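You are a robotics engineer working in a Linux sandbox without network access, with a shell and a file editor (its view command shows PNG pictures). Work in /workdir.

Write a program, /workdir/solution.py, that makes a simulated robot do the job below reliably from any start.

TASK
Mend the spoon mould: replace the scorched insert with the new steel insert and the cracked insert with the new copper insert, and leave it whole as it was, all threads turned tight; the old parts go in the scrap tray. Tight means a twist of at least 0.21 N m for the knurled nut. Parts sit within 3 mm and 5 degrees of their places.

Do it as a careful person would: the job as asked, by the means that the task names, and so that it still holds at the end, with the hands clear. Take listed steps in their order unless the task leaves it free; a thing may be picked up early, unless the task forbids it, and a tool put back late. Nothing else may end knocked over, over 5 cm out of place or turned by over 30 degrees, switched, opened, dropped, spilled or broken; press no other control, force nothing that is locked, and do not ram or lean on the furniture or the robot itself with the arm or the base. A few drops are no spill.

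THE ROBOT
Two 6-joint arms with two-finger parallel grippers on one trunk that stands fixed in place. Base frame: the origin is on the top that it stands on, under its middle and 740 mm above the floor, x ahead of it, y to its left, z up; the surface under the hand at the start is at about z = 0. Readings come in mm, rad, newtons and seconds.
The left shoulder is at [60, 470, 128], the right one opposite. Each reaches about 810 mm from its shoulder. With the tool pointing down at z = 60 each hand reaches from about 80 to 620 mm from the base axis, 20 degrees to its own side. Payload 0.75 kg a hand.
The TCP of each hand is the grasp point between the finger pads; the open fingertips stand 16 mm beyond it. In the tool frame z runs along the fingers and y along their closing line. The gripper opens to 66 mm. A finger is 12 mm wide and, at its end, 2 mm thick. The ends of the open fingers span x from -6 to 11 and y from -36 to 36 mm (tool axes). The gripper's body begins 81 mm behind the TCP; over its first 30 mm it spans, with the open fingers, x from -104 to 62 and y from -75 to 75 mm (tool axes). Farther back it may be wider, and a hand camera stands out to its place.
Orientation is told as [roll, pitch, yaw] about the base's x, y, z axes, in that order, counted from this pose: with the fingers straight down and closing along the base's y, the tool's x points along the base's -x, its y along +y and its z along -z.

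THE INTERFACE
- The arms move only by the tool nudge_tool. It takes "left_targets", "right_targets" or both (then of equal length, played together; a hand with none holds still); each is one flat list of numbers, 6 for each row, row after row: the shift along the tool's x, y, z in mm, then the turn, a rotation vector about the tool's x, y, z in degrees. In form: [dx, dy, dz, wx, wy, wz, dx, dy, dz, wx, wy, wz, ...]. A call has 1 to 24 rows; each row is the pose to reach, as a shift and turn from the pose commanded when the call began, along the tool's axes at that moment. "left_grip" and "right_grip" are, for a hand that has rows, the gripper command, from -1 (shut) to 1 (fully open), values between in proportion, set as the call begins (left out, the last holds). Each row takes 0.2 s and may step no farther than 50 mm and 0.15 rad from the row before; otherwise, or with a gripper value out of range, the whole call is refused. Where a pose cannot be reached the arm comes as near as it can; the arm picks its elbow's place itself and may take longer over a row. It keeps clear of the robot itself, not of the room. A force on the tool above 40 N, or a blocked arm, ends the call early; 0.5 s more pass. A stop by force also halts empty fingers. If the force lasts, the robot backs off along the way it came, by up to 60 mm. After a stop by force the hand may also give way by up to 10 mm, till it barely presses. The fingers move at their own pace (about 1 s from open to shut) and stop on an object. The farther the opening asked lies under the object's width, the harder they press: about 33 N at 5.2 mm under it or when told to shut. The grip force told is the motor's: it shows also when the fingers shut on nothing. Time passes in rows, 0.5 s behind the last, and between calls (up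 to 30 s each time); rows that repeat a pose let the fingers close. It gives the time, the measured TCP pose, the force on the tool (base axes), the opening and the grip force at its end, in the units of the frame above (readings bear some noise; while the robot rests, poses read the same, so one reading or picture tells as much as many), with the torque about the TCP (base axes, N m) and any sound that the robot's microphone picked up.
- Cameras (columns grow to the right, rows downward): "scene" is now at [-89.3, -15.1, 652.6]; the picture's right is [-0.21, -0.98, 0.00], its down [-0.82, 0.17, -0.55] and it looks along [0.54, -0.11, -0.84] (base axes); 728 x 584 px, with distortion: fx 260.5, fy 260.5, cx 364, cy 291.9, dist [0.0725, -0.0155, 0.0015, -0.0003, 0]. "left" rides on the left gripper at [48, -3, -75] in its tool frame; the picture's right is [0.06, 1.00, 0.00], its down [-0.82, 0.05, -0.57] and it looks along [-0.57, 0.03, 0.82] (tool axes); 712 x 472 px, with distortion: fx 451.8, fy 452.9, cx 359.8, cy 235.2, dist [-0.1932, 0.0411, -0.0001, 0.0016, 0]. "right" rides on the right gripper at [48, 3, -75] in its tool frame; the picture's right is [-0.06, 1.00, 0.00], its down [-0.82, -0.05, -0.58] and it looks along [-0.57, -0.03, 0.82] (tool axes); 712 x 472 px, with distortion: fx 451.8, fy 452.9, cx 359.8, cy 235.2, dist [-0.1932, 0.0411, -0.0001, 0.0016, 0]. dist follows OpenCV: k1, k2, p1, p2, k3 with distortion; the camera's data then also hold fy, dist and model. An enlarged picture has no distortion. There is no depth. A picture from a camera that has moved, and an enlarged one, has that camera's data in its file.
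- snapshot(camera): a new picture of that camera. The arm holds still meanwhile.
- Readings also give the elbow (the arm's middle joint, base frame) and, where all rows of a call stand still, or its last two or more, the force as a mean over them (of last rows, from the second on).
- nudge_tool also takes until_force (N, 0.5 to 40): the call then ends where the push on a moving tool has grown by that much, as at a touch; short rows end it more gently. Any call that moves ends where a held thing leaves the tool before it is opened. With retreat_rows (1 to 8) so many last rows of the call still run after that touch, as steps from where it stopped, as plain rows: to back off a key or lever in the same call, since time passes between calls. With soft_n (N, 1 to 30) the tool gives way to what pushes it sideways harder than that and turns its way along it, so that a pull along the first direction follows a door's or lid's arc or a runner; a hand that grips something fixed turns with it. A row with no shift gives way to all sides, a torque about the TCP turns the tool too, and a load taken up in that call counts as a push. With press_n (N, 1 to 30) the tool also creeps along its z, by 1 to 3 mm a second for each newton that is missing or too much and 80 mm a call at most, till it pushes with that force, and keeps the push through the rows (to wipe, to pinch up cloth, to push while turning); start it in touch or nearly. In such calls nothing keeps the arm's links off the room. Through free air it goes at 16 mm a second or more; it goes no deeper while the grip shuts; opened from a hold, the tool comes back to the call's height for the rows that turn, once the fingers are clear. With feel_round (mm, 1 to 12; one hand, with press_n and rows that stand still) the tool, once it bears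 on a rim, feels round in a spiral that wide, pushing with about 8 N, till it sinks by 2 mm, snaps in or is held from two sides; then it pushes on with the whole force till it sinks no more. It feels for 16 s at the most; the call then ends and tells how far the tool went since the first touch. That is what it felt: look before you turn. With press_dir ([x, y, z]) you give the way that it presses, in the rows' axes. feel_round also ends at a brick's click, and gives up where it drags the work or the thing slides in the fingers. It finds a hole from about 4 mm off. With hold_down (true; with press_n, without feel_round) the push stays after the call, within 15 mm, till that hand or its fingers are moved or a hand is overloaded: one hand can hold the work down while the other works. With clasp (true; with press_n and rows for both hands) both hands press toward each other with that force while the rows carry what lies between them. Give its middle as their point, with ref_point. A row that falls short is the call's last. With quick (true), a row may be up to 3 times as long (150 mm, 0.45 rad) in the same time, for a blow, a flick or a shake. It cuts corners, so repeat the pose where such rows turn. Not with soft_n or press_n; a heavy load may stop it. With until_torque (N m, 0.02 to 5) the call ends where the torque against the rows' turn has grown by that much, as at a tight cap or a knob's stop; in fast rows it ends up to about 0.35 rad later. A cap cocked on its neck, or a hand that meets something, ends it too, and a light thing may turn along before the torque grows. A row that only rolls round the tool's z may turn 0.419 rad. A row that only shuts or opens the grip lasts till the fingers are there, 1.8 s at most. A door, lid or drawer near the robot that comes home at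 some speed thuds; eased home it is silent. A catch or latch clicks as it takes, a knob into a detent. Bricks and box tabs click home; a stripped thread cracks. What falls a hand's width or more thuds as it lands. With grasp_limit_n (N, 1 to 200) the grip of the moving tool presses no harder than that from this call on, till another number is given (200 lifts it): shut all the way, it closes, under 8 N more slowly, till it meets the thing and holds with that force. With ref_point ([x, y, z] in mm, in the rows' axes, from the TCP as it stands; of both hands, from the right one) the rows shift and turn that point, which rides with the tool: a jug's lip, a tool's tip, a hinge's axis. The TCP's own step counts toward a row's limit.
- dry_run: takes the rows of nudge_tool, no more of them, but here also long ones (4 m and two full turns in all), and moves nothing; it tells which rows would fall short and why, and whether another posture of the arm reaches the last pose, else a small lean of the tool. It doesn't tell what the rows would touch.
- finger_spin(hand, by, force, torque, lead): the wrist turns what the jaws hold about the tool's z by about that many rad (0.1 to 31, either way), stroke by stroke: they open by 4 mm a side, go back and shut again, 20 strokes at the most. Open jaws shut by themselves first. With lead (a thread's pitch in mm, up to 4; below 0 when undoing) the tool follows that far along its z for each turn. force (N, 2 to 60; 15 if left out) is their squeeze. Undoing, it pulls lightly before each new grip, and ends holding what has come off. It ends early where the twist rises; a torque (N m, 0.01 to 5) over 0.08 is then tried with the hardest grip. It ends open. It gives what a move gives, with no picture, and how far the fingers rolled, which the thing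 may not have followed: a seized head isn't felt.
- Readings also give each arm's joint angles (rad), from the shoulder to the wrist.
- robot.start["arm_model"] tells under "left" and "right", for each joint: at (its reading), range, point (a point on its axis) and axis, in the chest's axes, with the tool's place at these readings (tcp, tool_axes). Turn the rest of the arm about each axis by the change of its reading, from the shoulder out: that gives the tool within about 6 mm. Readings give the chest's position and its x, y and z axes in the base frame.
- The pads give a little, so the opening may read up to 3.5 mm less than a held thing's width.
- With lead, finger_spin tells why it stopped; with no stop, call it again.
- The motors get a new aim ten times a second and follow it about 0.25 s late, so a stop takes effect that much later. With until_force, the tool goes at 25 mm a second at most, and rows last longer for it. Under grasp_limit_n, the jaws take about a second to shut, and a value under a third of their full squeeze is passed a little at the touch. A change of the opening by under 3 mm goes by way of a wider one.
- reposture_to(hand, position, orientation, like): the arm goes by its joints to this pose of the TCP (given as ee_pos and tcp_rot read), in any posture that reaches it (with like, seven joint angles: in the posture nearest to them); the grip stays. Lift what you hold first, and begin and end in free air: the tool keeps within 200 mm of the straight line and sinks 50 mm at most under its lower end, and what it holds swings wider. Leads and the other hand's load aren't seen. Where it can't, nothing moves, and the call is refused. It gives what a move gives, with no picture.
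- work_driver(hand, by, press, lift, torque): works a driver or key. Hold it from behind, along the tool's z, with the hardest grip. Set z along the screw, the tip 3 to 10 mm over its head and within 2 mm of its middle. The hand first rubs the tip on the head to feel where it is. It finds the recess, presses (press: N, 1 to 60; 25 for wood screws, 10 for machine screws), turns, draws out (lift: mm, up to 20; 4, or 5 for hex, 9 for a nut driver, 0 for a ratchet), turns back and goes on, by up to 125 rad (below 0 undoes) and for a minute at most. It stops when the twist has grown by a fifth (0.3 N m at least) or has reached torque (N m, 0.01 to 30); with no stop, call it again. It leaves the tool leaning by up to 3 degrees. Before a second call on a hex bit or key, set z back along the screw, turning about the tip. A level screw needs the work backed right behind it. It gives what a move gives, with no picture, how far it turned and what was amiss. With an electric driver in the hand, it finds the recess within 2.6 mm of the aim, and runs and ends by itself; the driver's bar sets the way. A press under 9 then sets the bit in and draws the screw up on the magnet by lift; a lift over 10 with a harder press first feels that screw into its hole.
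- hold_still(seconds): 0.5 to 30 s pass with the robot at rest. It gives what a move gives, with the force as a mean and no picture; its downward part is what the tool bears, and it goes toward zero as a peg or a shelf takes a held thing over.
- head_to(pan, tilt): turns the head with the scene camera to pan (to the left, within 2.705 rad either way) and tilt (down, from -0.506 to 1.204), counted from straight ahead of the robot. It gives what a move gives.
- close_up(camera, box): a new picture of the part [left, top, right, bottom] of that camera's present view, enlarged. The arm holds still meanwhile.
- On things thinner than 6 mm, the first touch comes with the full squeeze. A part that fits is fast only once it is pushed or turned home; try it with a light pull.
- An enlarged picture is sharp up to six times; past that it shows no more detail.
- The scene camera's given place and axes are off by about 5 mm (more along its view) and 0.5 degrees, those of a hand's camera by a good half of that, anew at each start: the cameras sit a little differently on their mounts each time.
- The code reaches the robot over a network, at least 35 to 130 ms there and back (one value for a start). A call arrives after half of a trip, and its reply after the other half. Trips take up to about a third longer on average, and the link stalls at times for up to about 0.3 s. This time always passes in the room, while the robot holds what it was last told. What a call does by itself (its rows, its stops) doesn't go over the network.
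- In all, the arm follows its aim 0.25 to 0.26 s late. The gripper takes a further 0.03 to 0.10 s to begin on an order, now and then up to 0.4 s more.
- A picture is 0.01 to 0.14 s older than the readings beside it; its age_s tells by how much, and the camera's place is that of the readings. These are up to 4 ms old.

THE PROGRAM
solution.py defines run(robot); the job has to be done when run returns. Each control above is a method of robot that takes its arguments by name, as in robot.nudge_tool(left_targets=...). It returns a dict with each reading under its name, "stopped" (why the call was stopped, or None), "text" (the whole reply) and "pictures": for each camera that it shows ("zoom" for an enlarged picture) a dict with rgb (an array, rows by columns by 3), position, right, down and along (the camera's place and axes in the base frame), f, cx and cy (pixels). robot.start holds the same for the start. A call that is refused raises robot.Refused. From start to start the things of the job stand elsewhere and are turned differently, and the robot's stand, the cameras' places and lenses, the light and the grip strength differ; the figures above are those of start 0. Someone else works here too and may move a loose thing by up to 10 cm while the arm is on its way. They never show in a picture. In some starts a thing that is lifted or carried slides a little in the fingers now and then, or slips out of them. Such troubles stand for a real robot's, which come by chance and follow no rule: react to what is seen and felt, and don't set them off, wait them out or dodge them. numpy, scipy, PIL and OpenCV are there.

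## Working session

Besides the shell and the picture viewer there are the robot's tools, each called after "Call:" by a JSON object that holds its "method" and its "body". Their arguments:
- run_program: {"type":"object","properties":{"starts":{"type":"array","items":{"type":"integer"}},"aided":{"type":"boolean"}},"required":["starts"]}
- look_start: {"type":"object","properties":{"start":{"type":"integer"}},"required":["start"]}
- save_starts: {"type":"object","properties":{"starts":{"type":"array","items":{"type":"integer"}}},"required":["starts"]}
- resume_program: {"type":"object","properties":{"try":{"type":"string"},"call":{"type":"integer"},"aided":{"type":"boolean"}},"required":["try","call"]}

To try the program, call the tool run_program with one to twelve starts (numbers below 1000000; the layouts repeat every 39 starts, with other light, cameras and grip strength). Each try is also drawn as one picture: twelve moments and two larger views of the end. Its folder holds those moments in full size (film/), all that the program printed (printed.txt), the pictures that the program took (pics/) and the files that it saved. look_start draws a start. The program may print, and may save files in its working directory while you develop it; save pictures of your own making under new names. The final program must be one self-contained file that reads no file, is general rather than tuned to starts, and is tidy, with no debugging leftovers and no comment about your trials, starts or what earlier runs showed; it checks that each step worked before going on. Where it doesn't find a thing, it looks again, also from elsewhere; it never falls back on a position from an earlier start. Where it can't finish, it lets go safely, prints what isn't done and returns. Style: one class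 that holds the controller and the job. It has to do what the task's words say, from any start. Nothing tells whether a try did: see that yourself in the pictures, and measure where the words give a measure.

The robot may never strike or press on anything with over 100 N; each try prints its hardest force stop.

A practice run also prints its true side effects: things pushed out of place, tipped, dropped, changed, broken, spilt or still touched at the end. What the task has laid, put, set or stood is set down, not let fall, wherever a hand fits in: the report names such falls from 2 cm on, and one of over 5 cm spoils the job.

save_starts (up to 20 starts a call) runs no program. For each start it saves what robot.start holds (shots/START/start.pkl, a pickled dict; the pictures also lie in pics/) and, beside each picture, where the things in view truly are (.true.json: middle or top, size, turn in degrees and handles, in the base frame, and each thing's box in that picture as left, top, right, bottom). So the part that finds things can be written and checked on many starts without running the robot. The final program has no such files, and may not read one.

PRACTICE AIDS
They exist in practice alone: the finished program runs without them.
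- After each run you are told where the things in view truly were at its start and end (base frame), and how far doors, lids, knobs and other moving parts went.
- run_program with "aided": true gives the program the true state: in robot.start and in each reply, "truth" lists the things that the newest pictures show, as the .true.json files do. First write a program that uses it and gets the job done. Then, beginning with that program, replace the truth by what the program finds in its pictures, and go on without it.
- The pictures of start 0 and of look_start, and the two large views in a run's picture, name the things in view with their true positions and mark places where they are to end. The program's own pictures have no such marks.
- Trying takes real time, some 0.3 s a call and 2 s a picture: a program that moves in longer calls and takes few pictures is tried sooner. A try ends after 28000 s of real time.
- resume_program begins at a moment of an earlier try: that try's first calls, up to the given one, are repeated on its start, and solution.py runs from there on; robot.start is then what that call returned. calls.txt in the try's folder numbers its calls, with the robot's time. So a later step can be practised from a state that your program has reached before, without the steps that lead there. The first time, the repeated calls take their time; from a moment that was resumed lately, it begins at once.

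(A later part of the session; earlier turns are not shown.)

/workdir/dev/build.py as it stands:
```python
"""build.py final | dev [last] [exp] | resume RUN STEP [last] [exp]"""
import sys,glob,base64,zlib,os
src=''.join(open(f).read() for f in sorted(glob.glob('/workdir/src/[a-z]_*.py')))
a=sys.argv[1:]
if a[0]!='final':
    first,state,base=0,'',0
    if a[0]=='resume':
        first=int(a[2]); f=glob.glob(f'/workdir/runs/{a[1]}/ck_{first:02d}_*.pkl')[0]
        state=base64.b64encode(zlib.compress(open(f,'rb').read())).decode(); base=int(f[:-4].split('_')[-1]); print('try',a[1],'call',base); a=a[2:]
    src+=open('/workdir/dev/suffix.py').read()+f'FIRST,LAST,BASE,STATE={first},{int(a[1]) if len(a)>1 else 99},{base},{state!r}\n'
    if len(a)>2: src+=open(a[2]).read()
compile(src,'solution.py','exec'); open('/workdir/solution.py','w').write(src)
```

```bash
cd /workdir; sed -n 401,760p src/e_job.py; cat dev/suffix.py
```

```text
        part.seated = False
        require(self.holds(arm), f"the {part.name} has slipped out")
        return arm

    def drag(self, part):
        """Puts the shut fingertips on a part too cramped to grasp, and pulls it into the open."""
        solids, pulls = self.solids(part), np.array([shift(*pull) for pull in circle(35, sides=16)])
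        gaps = clearance(pulls @ part.place, footprint(part) + [0, 0, 14], solids)
        pull = pulls[np.argmax(gaps), :3, 3]
        over = shift(z=14) @ pose((part.place @ middle_of(part))[:3, 3] + [0, 0, part.size[2]])
        hands = np.array([over @ turn("z", yaw) @ FROM_ABOVE for yaw in range(0, 360, 30)])
        rooms = [hand_room(arm, hands, part, solids) - 0.02 * distance_from(arm, hands)
                 for arm in self.arms]
        side, index = peak_of(np.array(rooms))
        arm, grip = self.arms[side], inverse(part.place) @ hands[index]
        self.travel(arm, hands[index] @ LOOKOUT, 66)
        self.observe(arm, part, near=False)
        self.drive(arm, plan(arm, [part.place @ grip @ shift(z=-15)], 6), True, opening=0)
        self.settle(arm, part.place @ grip @ shift(z=-15), 1.5)
        self.feel(arm, plan(arm, [part.place @ grip @ shift(z=30)], 3), push=8)
        part.lost = True
        self.send(arm, [shift(*pull * share) @ arm.aim for share in np.linspace(0, 1, 12)], press_n=8)
        arm.aim, arm.angles, arm.anchored = self.reading(arm), self.joint_angles(arm), False
        self.glide(arm, shift(z=50) @ self.hand(arm), free=False)

    def pick(self, part):
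        """Picks a part up, after setting it upright if need be, and returns the arm that holds it."""
        for _ in range(6):
            for arm in self.arms:
                if arm.held is part and not arm.makeshift:
                    return arm
                if arm.held:
                    self.park(arm)
            if part.lost:
                self.locate(part)
            if not part.seated:
                part.place = at_rest(part, self.solids(part))
            grasp = self.proper_grasp(part) or self.makeshift_grasp(part)
            if grasp:
                self.take(part, *grasp)
            else:
                self.drag(part)
        raise RuntimeError(f"the {part.name} can't be set upright")

    def fetch(self, part):
        """Gets a part into its own arm the right way round, by way of the table if it must."""
        for _ in range(3):
            hands_free = not any(arm.held for arm in self.arms)
            if hands_free and distance_from(part.arm, part.place) > part.reach:
                self.reserve_relay(part)
                self.clear(self.relay, part)
            arm = self.pick(part)
            seen = self.check_grip(arm, self.glance(arm))
            askew = difference(arm.in_hand @ part.grip, IDENTITY)
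            if seen and arm is part.arm and np.linalg.norm(askew[3:]) < 0.2:
                return arm
            self.park(arm, in_passing=True)
        raise RuntimeError(f"the {part.name} can't be taken the right way round")

    def release(self, arm):
        part = arm.held
        self.relax(arm)
        self.place_part(part, self.held_at(arm))
        self.send(arm, [arm.aim], opening=opening_for(arm.width))
        arm.held, arm.sag = None, arm.empty_sag
        arm.angles = self.joint_angles(arm)
        self.glide(arm, self.hand(arm) @ shift(z=-40), pace=8)

    def set_down(self, arm, spot):
        """Puts the held part down on a spot and makes sure that it lies there."""
        part = arm.held
        self.travel(arm, shift(z=25) @ spot @ inverse(arm.in_hand))
        self.check_grip(arm, self.glance(arm))
        self.glide(arm, shift(z=10) @ spot @ inverse(arm.in_hand))
        self.feel(arm, plan(arm, [shift(z=-14) @ spot @ inverse(arm.in_hand)], 3), push=8)
        require(self.held_at(arm)[2, 3] < spot[2, 3] + 8, f"the {part.name} met something on its spot")
        self.release(arm)
        if tilt_of(spot) > 10:
            part.lost = True
            self.locate(part)
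        else:
            self.observe(arm, part, near=False)

    def parking_terms(self, arm, in_passing):
        """Stances, further holds, obstacles and least room for parking the held part, best first.

        A part that is to be taken again at once may lie on reserved ground.
        """
        part = arm.held
        own, present = [(part.arm, part.grip)], self.obstacles(part, reserved=False)
        if not arm.makeshift:
            planned = self.obstacles(part) + self.relay
            levels = [(present, 3)] if in_passing else [(planned, 14), (planned, 3), (present, 3)]
            return [(IDENTITY, holds, blocks, least) for blocks, least in levels for holds in (own, [])]
        grips = [inverse(arm.in_hand)]
        stances = [righting(part, grips, arm.width, lean)[0][0] for lean in (85, 46, 22)]
        return [(stance, holds, present, least)
                for stance in stances for holds, least in ((own, 14), ([], 3))]

    def parking_pose(self, arm, in_passing):
        part = arm.held
        near = shift(x=-100) @ self.held_at(arm) if part.spot is None else part.spot
        for stance, holds, blocks, least in self.parking_terms(arm, in_passing):
            holds = [(arm, stance @ inverse(arm.in_hand)), *holds]
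            spot, room = self.best_spot(part, holds, blocks, near)
            if room > least:
                return spot @ stance
        raise RuntimeError(f"there is no room for the {part.name}")

    def park(self, arm, in_passing=False):
        """Puts the held part on a free spot, as upright as it can and within reach of its own arm."""
        part = arm.held
        if arm.makeshift:
            self.check_grip(arm, self.glance(arm))
        self.set_down(arm, self.parking_pose(arm, in_passing))
        part.spot = None

    def height_over_seat(self, part, place):
        """The highest that the middle of either end of a part is over its seat."""
        ends = np.outer([-1, 1], [part.size[0] / 2, 0, 0])
        return moved(inverse(self.mould @ part.seat) @ place, ends)[:, 2].max()

    def lower(self, arm, path):
        """Lowers the held part by feel. Returns how high it then is over its seat."""
        self.feel(arm, path)
        require(self.check_grip(arm, self.glance(arm)), f"the {arm.held.name} is not seen in the hand")
        return self.height_over_seat(arm.held, self.held_at(arm))

    def enter(self, arm, part, aside):
        """Lines the held part up over its seat and slips it in. Returns whether it went in.

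        A long part is taken a little farther, to make sure that neither end hangs on a stud.
        """
        mouth = self.mould @ part.seat @ shift(*aside, part.entry)
        lever = max(10, part.size[0] / 2)
        self.glide(arm, poised(arm, mouth @ inverse(arm.in_hand), 10))
        self.settle(arm, poised(arm, mouth @ inverse(arm.in_hand), 7), 1.0, lever)
        self.sight(arm)
        self.settle(arm, poised(arm, mouth @ inverse(arm.in_hand), 6), 0.55, lever)
        step = shoulder_step(arm, arm.angles, -3)
        height = self.lower(arm, [arm.angles + count * step for count in range(2, 6)])
        if height > part.entry - 3 or not part.long:
            return height < part.entry - 3
        deeper = level(self.held_at(arm), self.held_at(arm)[2, 3] - 6)
        return self.lower(arm, plan(arm, [deeper @ inverse(arm.in_hand)], 3.5)) < height - 3

    def seat(self, part):
        """Puts a part into its seat in the mould; a nut comes to rest where the thread begins."""
        if part.long:
            self.find_mould()
        arm = self.fetch(part)
        seat = self.mould @ part.seat
        home = THREAD_LENGTH if part.shape is NUT else 0
        aback = shift(x=-12 * (part.shape is NUT))
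        self.travel(arm, seat @ shift(z=part.entry + 22) @ inverse(arm.in_hand) @ aback)
        self.sight(arm)
        for count in range(12):
            aside = 0.5 * max(count - 2, 0) ** 0.5 * np.array([np.cos(2.4 * count), np.sin(2.4 * count)])
            if self.enter(arm, part, aside):
                height = self.lower(arm, plan(arm, [seat @ shift(z=home - 9) @ inverse(arm.in_hand)], 4))
                if height < min(home + 7, (home + part.entry) / 2):
                    break
            self.relax(arm)
            self.raise_held(arm, self.entry_height(part) + 10)
        else:
            raise RuntimeError(f"the {part.name} does not go into its seat")
        self.release(arm)
        part.seated, part.place = True, seat @ shift(z=home)
        require(self.check_seat(arm, part, home) < 2.7, f"the {part.name} does not sit right")

    def check_seat(self, arm, part, height=0):
        """Backs the hand away from a part. Returns how far it is from being so high over its seat."""
        self.travel(arm, part.place @ part.grip @ LOOKOUT)
        self.observe(arm, part, near=False)
        miss = difference(self.mould @ part.seat @ shift(z=height), part.place)
        return np.abs(miss * [1, 1, 1, 54, 54, 54]).max()

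    # ------------------------------------------------------------ the nuts

    def roll(self, arm, end, rise=0, **options):
        """Turns the wrist alone until it is at the end, counted clockwise from its middle."""
        sense = -np.sign(arm.axes[5, 2])
        start, before = arm.angles[5] * sense, arm.aim
        count = int(abs(end - start) / 0.41) + 1
        aims = [before @ shift(z=-rise * share) @ turn("z", np.degrees((end - start) * share))
                for share in np.arange(1, count + 1) / count]
        stopped = self.send(arm, aims + aims[-1:], **options)
        arm.angles = self.joint_angles(arm)
        if stopped:
            arm.aim = before @ turn("z", np.degrees(arm.angles[5] * sense - start))
        return stopped

    def regrip(self, arm, nut, end, squeeze=4):
        """Lets go of the nut, winds the wrist back to the end and takes hold again."""
        self.send(arm, [arm.aim], opening=nut.width + 11)
        require(not self.roll(arm, end), "the wrist was stopped")
        place = nut.place @ turn("z", yaw_of(self.hand(arm)) - yaw_of(nut.place))
        self.settle(arm, place @ nut.grip, 1.0, 5)
        self.grasp(arm, nut, nut.width, nut.width - squeeze)

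    def stroke(self, arm, nut, sense, **options):
        """Turns a nut by nearly a turn, clockwise for sense 1. Returns why it stopped, if it did."""
        seat = self.mould @ nut.seat
        self.regrip(arm, nut, -sense * ROLL_LIMIT)
        stopped = self.roll(arm, sense * ROLL_LIMIT, -sense * STROKE, **options)
        height = self.height_over_seat(nut, nut.place) - sense * STROKE
        nut.place = seat @ shift(z=np.clip(height, 0, THREAD_LENGTH))
        return stopped

    def screw(self, arm, nut, strokes):
        """Turns a nut down by at most so many strokes. Returns whether it met resistance."""
        return any(self.stroke(arm, nut, 1, until_torque=0.12) for _ in range(strokes))

    def unscrew(self, arm, nut):
        """Turns a nut off its thread, and ends holding it."""
        left = THREAD_LENGTH + 1 - self.height_over_seat(nut, nut.place)
        for _ in range(max(1, int(np.ceil(left / STROKE)))):
            require(not self.stroke(arm, nut, -1), f"the {nut.name} does not turn")
        nut.place = nut.place @ turn("z", yaw_of(self.hand(arm)) - yaw_of(nut.place))

    def leave_nut(self, arm, nut):
        """Lets go of a nut on its thread. Returns how far it is seen to be from the plate."""
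        self.relax(arm)
        self.send(arm, [arm.aim], opening=nut.opening)
        arm.angles = self.joint_angles(arm)
        self.glide(arm, self.hand(arm) @ shift(z=-30), pace=8)
        return self.check_seat(arm, nut)

    def run_down(self, nut):
        """Turns a nut down its thread until it is close over the plate."""
        arm = nut.arm
        if not nut.seated:
            self.seat(nut)
        self.approach(arm, nut, nut.grip, nut.opening)
        height = min(self.height_over_seat(nut, nut.place), THREAD_LENGTH)
        bound = self.screw(arm, nut, int(height / STROKE))
        gone_down = self.leave_nut(arm, nut) < 4.5
        if bound and not gone_down:
            self.seat(nut)
        require(gone_down, f"the {nut.name} has not gone down its thread")

    def tighten(self, nut, twist=TIGHT):
        """Turns a nut until it bears, then on in small steps until the wrist reads that twist."""
        arm = nut.arm
        self.approach(arm, nut, nut.grip, nut.opening)
        self.screw(arm, nut, 3)
        self.regrip(arm, nut, -2, squeeze=nut.width)
        peak = 0
        for _ in range(70):
            require(not self.send(arm, [arm.aim @ turn("z", 3)]), "the wrist was stopped")
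            torque = self.readings[arm.side + "_ft_torque"][2]
            peak = max(peak, torque)
            if peak >= twist or peak > max(0.7 * twist, torque + 0.2):
                break
        require(self.leave_nut(arm, nut) < 3.2, f"the {nut.name} does not bear on the plate")
        require(peak > 0.7 * twist, f"the {nut.name} is not tight")

    # ------------------------------------------------------------ the job

    def take_off(self, part):
        if part.seated and part.long:
            self.review()
        self.park(self.pick(part))

    def scrap(self, part):
        """Lays an old insert into its half of the tray."""
        arm = self.pick(part)
        if arm is not part.arm:
            arm = self.fetch(part)
        half, grip = shift(0, 32 if part is self.scorched else -32, TRAY_FLOOR), inverse(arm.in_hand)
        spot = min((half, half @ turn("z", 180)),
                   key=lambda spot: abs(wrist_roll(arm, self.tray.place @ spot @ grip)[1]))
        self.travel(arm, shift(z=100) @ self.tray.place @ spot @ grip)
        self.observe(arm, self.tray, near=False)
        self.set_down(arm, level(self.tray.place, BOARD_TOP) @ spot)

    def inspect(self):
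        """Takes the hands clear and looks the finished work over."""
        self.find_mould()
        self.review()
        for part in (self.scorched, self.cracked):
            if part.lost or gap(moved(part.place, footprint(part)), outline_of(self.tray)).max() > 0:
                self.scrap(part)
        self.rest(*self.arms)

    def steps(self):
        left, right = self.nuts
        return [("finding the things", self.survey), ("making room", self.make_room),
                *((f"taking off the {part.name}", self.take_off, part)
                  for part in (left, right, self.plate, self.frame)),
                ("telling the inserts apart", self.identify_inserts),
                ("scrapping the scorched insert", self.scrap, self.scorched),
                ("fitting the steel insert", self.seat, self.steel),
                ("scrapping the cracked insert", self.scrap, self.cracked),
                *((f"fitting the {part.name}", self.seat, part)
                  for part in (self.copper, self.frame, self.plate, left, right)),
                *((f"running the {nut.name} down", self.run_down, nut) for nut in (left, right)),
                ("turning the right nut snug", self.tighten, right, SNUG),
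                *((f"tightening the {nut.name}", self.tighten, nut) for nut in (left, right)),
                ("the last check", self.inspect)]

    def get_clear(self, arm):
        """Takes a hand up from where a step broke off; it keeps what it still holds."""
        self.relax(arm)
        part = arm.held
        if part and self.holds(arm):
            self.raise_held(arm, max(self.held_at(arm)[2, 3] + 5, CLEAR_HEIGHT - 10))
            part.seated = False
            return
        if part:
            part.place, part.seated, part.lost = self.held_at(arm), False, True
            arm.held, arm.sag = None, arm.empty_sag
        self.send(arm, [arm.aim], opening=np.clip(self.opening(arm) + 12, 43, 66))
        rise = max(CLEAR_HEIGHT + 25 - self.hand(arm)[2, 3], 5)
        self.glide(arm, shift(z=rise) @ self.hand(arm), pace=8, free=False)

    def recover(self):
        """Gets the hands clear and finds everything anew."""
        for arm in self.arms:
            if not arm.resting:
                self.get_clear(arm)
        if self.tray.place is not None:
            self.find_mould()
            self.review()

    def give_up(self):
        """Puts down what the hands hold and takes them away."""
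        for arm in self.arms:
            if not arm.resting:
                self.get_clear(arm)
            if arm.held:
                self.park(arm)
        self.rest(*self.arms)

    def attempt(self, name, step, *arguments):
        """Does a step, over again if something goes wrong. Returns whether it was done."""
        for count in range(ATTEMPTS):
            try:
                if count:
                    self.recover()
                step(*arguments)
                return True
            except (RuntimeError, ValueError, self.robot.Refused) as trouble:
                print(f"While {name}: {trouble}.")
        return False

    def mend(self):
        steps = self.steps()
        while steps and self.attempt(*steps[0]):
            del steps[0]
        if steps:
            self.attempt("letting go", self.give_up)
        print("Not done: " + ", ".join(step[0] for step in steps) if steps else "The mould is mended.")


def run(robot):
    MouldMender(robot).mend()


# ======================================================== dev only
import pickle, time, io, base64, traceback, zlib
np.set_printoptions(suppress=True, precision=1, linewidth=200, sign=' ')
SHAPES=dict(BOLSTER=BOLSTER,INSERT=INSERT,FRAME=FRAME,PLATE=PLATE,NUT=NUT,TRAY=TRAY,FINGERS=FINGERS,BOARD=BOARD,GRIPPER=GRIPPER)
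def sname(o):
    for k,v in SHAPES.items():
        if o is v: return k
class P(pickle.Pickler):
    def persistent_id(s,o): return sname(o)
class U(pickle.Unpickler):
    def persistent_load(s,k): return SHAPES[k]
class Spy:
    def __init__(s, robot): s.robot=robot; s.start=robot.start; s.Refused=robot.Refused; s.n=0; s.pics=0; s.log=[]; s.truth=[]; s.seen={}
    def __getattr__(s, name):
        f=getattr(s.robot,name)
        def g(**k):
            r=f(**k); s.n+=1; s.pics+=len(r.get('pictures') or ())
            if r.get('pictures') and r.get('truth'):
                s.truth=r['truth']; held=[a.held.name for a in D.arms if a.held]
                for t in s.truth:
                    if 'centre' in t and t['name']!='knurled nut':
                        o=s.seen.get(t['name']); s.seen[t['name']]=(t,t['name'] in held)
                        if o and not o[1] and t['name'] not in held and np.linalg.norm(np.subtract(o[0]['centre'],t['centre']))>8: LOG('MOVED',t['name'],o[0]['centre'],o[0].get('yaw'),'->',t['centre'],t.get('yaw'),'tilt',t.get('tilt'))
            s.log.append((name,k,{a:b for a,b in r.items() if a not in('pictures',)}))
            if r.get('stopped'): LOG('STOPPED',r['stopped'])
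            snd=[l for l in r['text'].split('\n') if 'sound' in l.lower() or 'heard' in l.lower()]
            if snd: LOG('SOUND',snd)
            return r
        return g
LAST_TROUBLE=[]; _print=print
def print(*a,**k):
    _print(*a,**k)
    if 'file' not in k: LAST_TROUBLE.append(a[0]); LOG('PRINT',*a)
FITS=[]; D=None; T0=time.time()
def LOG(*a):
    with open('log.txt','a') as f: print('%4d %5.0f p%d'%(D.robot.n,D.readings['clock'],D.robot.pics),*a,file=f)
_fit=fit
def fit(view,pieces,pivot,spread,screens=(),tries=2000):
    m,s=_fit(view,pieces,pivot,spread,screens,tries)
    FITS.append(dict(pic=getattr(view,'index',-1),pose=view.pose,pieces=[(sname(a),b) for a,b in pieces],screens=[(sname(a),b) for a,b in screens],motion=m,score=s,pivot=pivot,spread=spread,tries=tries,opening=getattr(view,'opening',None),mount=getattr(view,'mount',None)))
    return m,s
def six(A): return '%s %s'%(A[:3,3],np.degrees(Rotation.from_matrix(A[:3,:3]).as_euler('xyz')))
class Dev(MouldMender):
    tm=None
    def true_of(s,part):
        T=s.robot.truth
        for t in T:
            if t['name']=='mould bolster': s.tm=shift(*t['centre'][:2],6)@turn('z',t['yaw'])
        if s.tm is None or s.mould is None: return ''
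        c=[t for t in T if t['name']==('knurled nut' if part.shape is NUT else part.name)]
        if not c: return ''
        here=(inverse(s.mould)@(part.place if not any(a.held is part for a in s.arms) else [s.hand(a)@a.in_hand for a in s.arms if a.held is part][0]))[:3,3]
        ps=[(moved(inverse(s.tm),[*t['centre'][:2],t['foot_top_z'][0]]),t) for t in c]
        p,t=min(ps,key=lambda q:np.linalg.norm(q[0]-here))
        return 'TRUE %s yaw %d tilt %s'%(p,(t['yaw']-yaw_of(s.tm)+180)%360-180,t.get('tilt'))
    def rel(s,place): return six(inverse(s.mould)@place)
    def glance(s,arm):
        v=super().glance(arm); v.index=s.robot.pics; v.opening=s.opening(arm); v.mount=arm.mount; return v
    def scan(s,c,r):
        v=super().scan(c,r); v.index=s.robot.pics; return v
    def sight(s,arm):
        before=s.hand(arm); n=len(FITS)
        try: return super().sight(arm)
        finally:
            d=difference(s.hand(arm),before)
            LOG(' sight',arm.side,['%.2f'%f['score'] for f in FITS[n:]],'fix',d[:3],np.degrees(d[3:]),*(('held',s.rel(s.hand(arm)@arm.in_hand),s.true_of(arm.held)) if arm.held else ()))
    def check_grip(s,arm,view):
        n=len(FITS); part=arm.held
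        try: return super().check_grip(arm,view)
        finally: LOG(' grip',['%.2f'%f['score'] for f in FITS[n:]],six(arm.in_hand@part.grip),'w',s.opening(arm),'at',s.rel(s.hand(arm)@arm.in_hand),s.true_of(part))
    def observe(s,arm,part,near):
        try: return super().observe(arm,part,near)
        finally: LOG(' observe',part.name,'%.2f'%FITS[-1]['score'],s.rel(part.place),s.true_of(part))
    def search(s,part):
        r=None; n=s.robot.pics; t=time.process_time()
        try: r=super().search(part); return r
        finally: LOG(' SEARCH',part.name,r,'pics',s.robot.pics-n,'cpu %.0f'%(time.process_time()-t),*((s.rel(part.place),'t%.0f'%tilt_of(part.place),s.true_of(part)) if part.place is not None else ()))
    def take(s,part,arm,grip,width=None):
        LOG(' TAKE',part.name,arm.side,'makeshift %s lean %.0f air %.1f'%(width,tilt_of(part.place@grip@FROM_ABOVE),way_in((part.place@grip)[None],width,s.solids(part))[0]) if width else 'proper','tilt %.0f'%tilt_of(part.place),six(grip))
        return super().take(part,arm,grip,width)
    def drag(s,part):
        LOG(' DRAG',part.name,s.rel(part.place),s.true_of(part)); return super().drag(part)
    def set_down(s,arm,spot):
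        LOG(' PUT',arm.held.name,arm.side,spot[:3,3],'tilt %.0f lean %.0f'%(tilt_of(spot),tilt_of(spot@inverse(arm.in_hand)@FROM_ABOVE)))
        return super().set_down(arm,spot)
    def feel(s,arm,path,*a,**k):
        n=s.robot.n; z=s.hand(arm)[2,3]; z0=s.reading(arm)[2,3]; r=super().feel(arm,path,*a,**k)
        LOG(' feel',r,'plan',np.array([hand_at(arm,a)[2,3]-z for a in path[:s.robot.n-n]]),'got',np.array([c[2][arm.side+'_ee_pos'][2]-z0 for c in s.robot.log[n:]]),'F',np.array([c[2][arm.side+'_wrist_force'][2] for c in s.robot.log[n:]]).round().astype(int))
        return r
    def settle(s,arm,goal,tolerance=0.55,lever=40):
        n=s.robot.n; d0=difference(goal,s.hand(arm)); super().settle(arm,goal,tolerance,lever); d=difference(goal,s.hand(arm))
        LOG(' settle',s.robot.n-n,d0[:3],'->',d[:3],np.degrees(d[3:]),'sag',arm.sag*1000)
    def travel(s,arm,goal,opening=None):
        super().travel(arm,goal,opening); LOG(' travel',arm.side,goal[:3,3],'miss',difference(goal,s.hand(arm))[:3])
    def roll(s,arm,end,*a,**k):
        r=super().roll(arm,end,*a,**k); LOG(' roll',end,'q %.3f'%arm.angles[5],'w',s.opening(arm),s.readings[arm.side+'_grasp_force'],'z %.1f'%s.hand(arm)[2,3],'T',s.readings[arm.side+'_ft_torque'][2],r or ''); return r
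    drops=0; drop_next=False
    def drive(s,arm,path,free,opening=None):
        if arm.held and len(path)>9 and free and (s.drop_next or DROP and s.drops<4 and RNG.random()<DROP):
            part=arm.held
            blocks=[obstacle(s.mould,(125,45),0),outline_of(s.tray),*map(outline_of,s.loose())]
            places=[hand_at(arm,a)@arm.in_hand for a in path]
            over=[k for k,p in enumerate(places[:-1]) if k and min(gap(moved(p,footprint(part)),b).min() for b in blocks)<3]
            k=RNG.choice(over) if over else RNG.integers(1,len(path)-1); s.drops+=1; s.drop_next=False
            super().drive(arm,path[:k+1],False); LOG('DROP',part.name,s.rel(s.held_at(arm)),'over',len(over),'of',len(path))
            try: s.send(arm,[arm.aim],min(66,s.opening(arm)+9)); s.send(arm,[arm.aim@shift(z=-30)]); s.send(arm,[arm.aim],0)
            finally: raise RuntimeError('dropped on purpose')
        return super().drive(arm,path,free,opening)
    def checkpoint(s,k):
        last=max([i+1 for i,c in enumerate(s.robot.log) if c[0]=='nudge_tool'],default=0)
        open('ck_%02d_%d.pkl'%(k,last+BASE),'wb').write(s.save())
    def recognise(s,view,part,guess):
        r=super().recognise(view,part,guess)
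        if r[1]>.5 and r[2]>0 and view.index!=getattr(s,'_v',0) or not part.lost: s._v=view.index; LOG('  recognise',part.name,view.index,'%.2f %.0f'%r[1:],s.rel(r[0]))
        return r
    def find_mould(s):
        n=len(FITS); m=s.mould
        try: return super().find_mould()
        finally: LOG(' find_mould',['%.2f'%f['score'] for f in FITS[n:]][:8],*(() if m is None else (six(inverse(m)@s.mould),)))
    def save(s):
        st={k:v for k,v in s.__dict__.items() if k not in('robot','readings')}
        if st['head'] is not None: st['head']=SimpleNamespace(**{k:v for k,v in vars(st['head']).items() if k not in('rgb','masked')})
        b=io.BytesIO(); P(b).dump(st); return b.getvalue()
    def steps(s): return super().steps()[FIRST:LAST]
    def recover(s):
        LOG('RECOVER',repr(LAST_TROUBLE[-1:])); super().recover()
    def tighten(s,nut,*a):
        n=s.robot.n
        try: super().tighten(nut,*a)
        finally: LOG(' twist',[c[2][nut.arm.side+'_ft_torque'][2] for c in s.robot.log[n:] if c[0]=='nudge_tool' and len(c[1].get(nut.arm.side+'_targets',()))==6 and abs(c[1][nut.arm.side+'_targets'][5]-3)<1e-3])
    def lift(s,arm,rise):
        n=s.robot.n; a=s.hand(arm); r=super().lift(arm,rise); LOG(' lift',r,s.robot.n-n,rise,difference(s.hand(arm),a)[:3],'sag',arm.sag*1000); return r
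    def attempt(s,name,step,*args):
        k=([n[0] for n in MouldMender.steps(s)]+[name]).index(name)
        s.checkpoint(k)
        LOG('=====',k,name,'real %.0f'%(time.time()-T0))
        return super().attempt(name,step,*args)
def run(robot):
    global D,RNG
    RNG=np.random.default_rng(int(robot.start['pictures']['scene']['rgb'].sum()) if robot.start.get('pictures') else 1)
    D=Dev.__new__(Dev); D.robot=Spy(robot); D.readings=robot.start
    if STATE: D.__dict__.update(U(io.BytesIO(zlib.decompress(base64.b64decode(STATE)))).load())
    else: D.__init__(D.robot)
    for p in (D.tray,*D.parts): p.reach=535 if p.long else 570
    if not hasattr(D,'chance'):
        D.chance=np.random.default_rng(0)
        for a in D.arms: a.width,a.makeshift=(a.held.width if a.held else 0),False
        for b in D.relay: b.bottom=-np.inf
    try: (EXPERIMENT or Dev.mend)(D)
    except Exception as e:
        LOG(traceback.format_exc()); print('FAILED',repr(e)[:150])
    finally:
        print('calls',D.robot.n,'clock',D.readings['clock'],'real %.0f'%(time.time()-T0))
        pickle.dump(dict(log=D.robot.log,fits=FITS),open('log.pkl','wb'))
EXPERIMENT=None; DROP=0
```

```bash
cd /workdir; cat dev/drop.py; python dev/build.py dev 99 dev/drop.py; rm -rf dev/src_032; cp -r src dev/src_032; tail -3 solution.py | cut -c1-200
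```

```text
DROP=0.2
EXPERIMENT=None; DROP=0
FIRST,LAST,BASE,STATE=0,99,0,''
DROP=0.2
```

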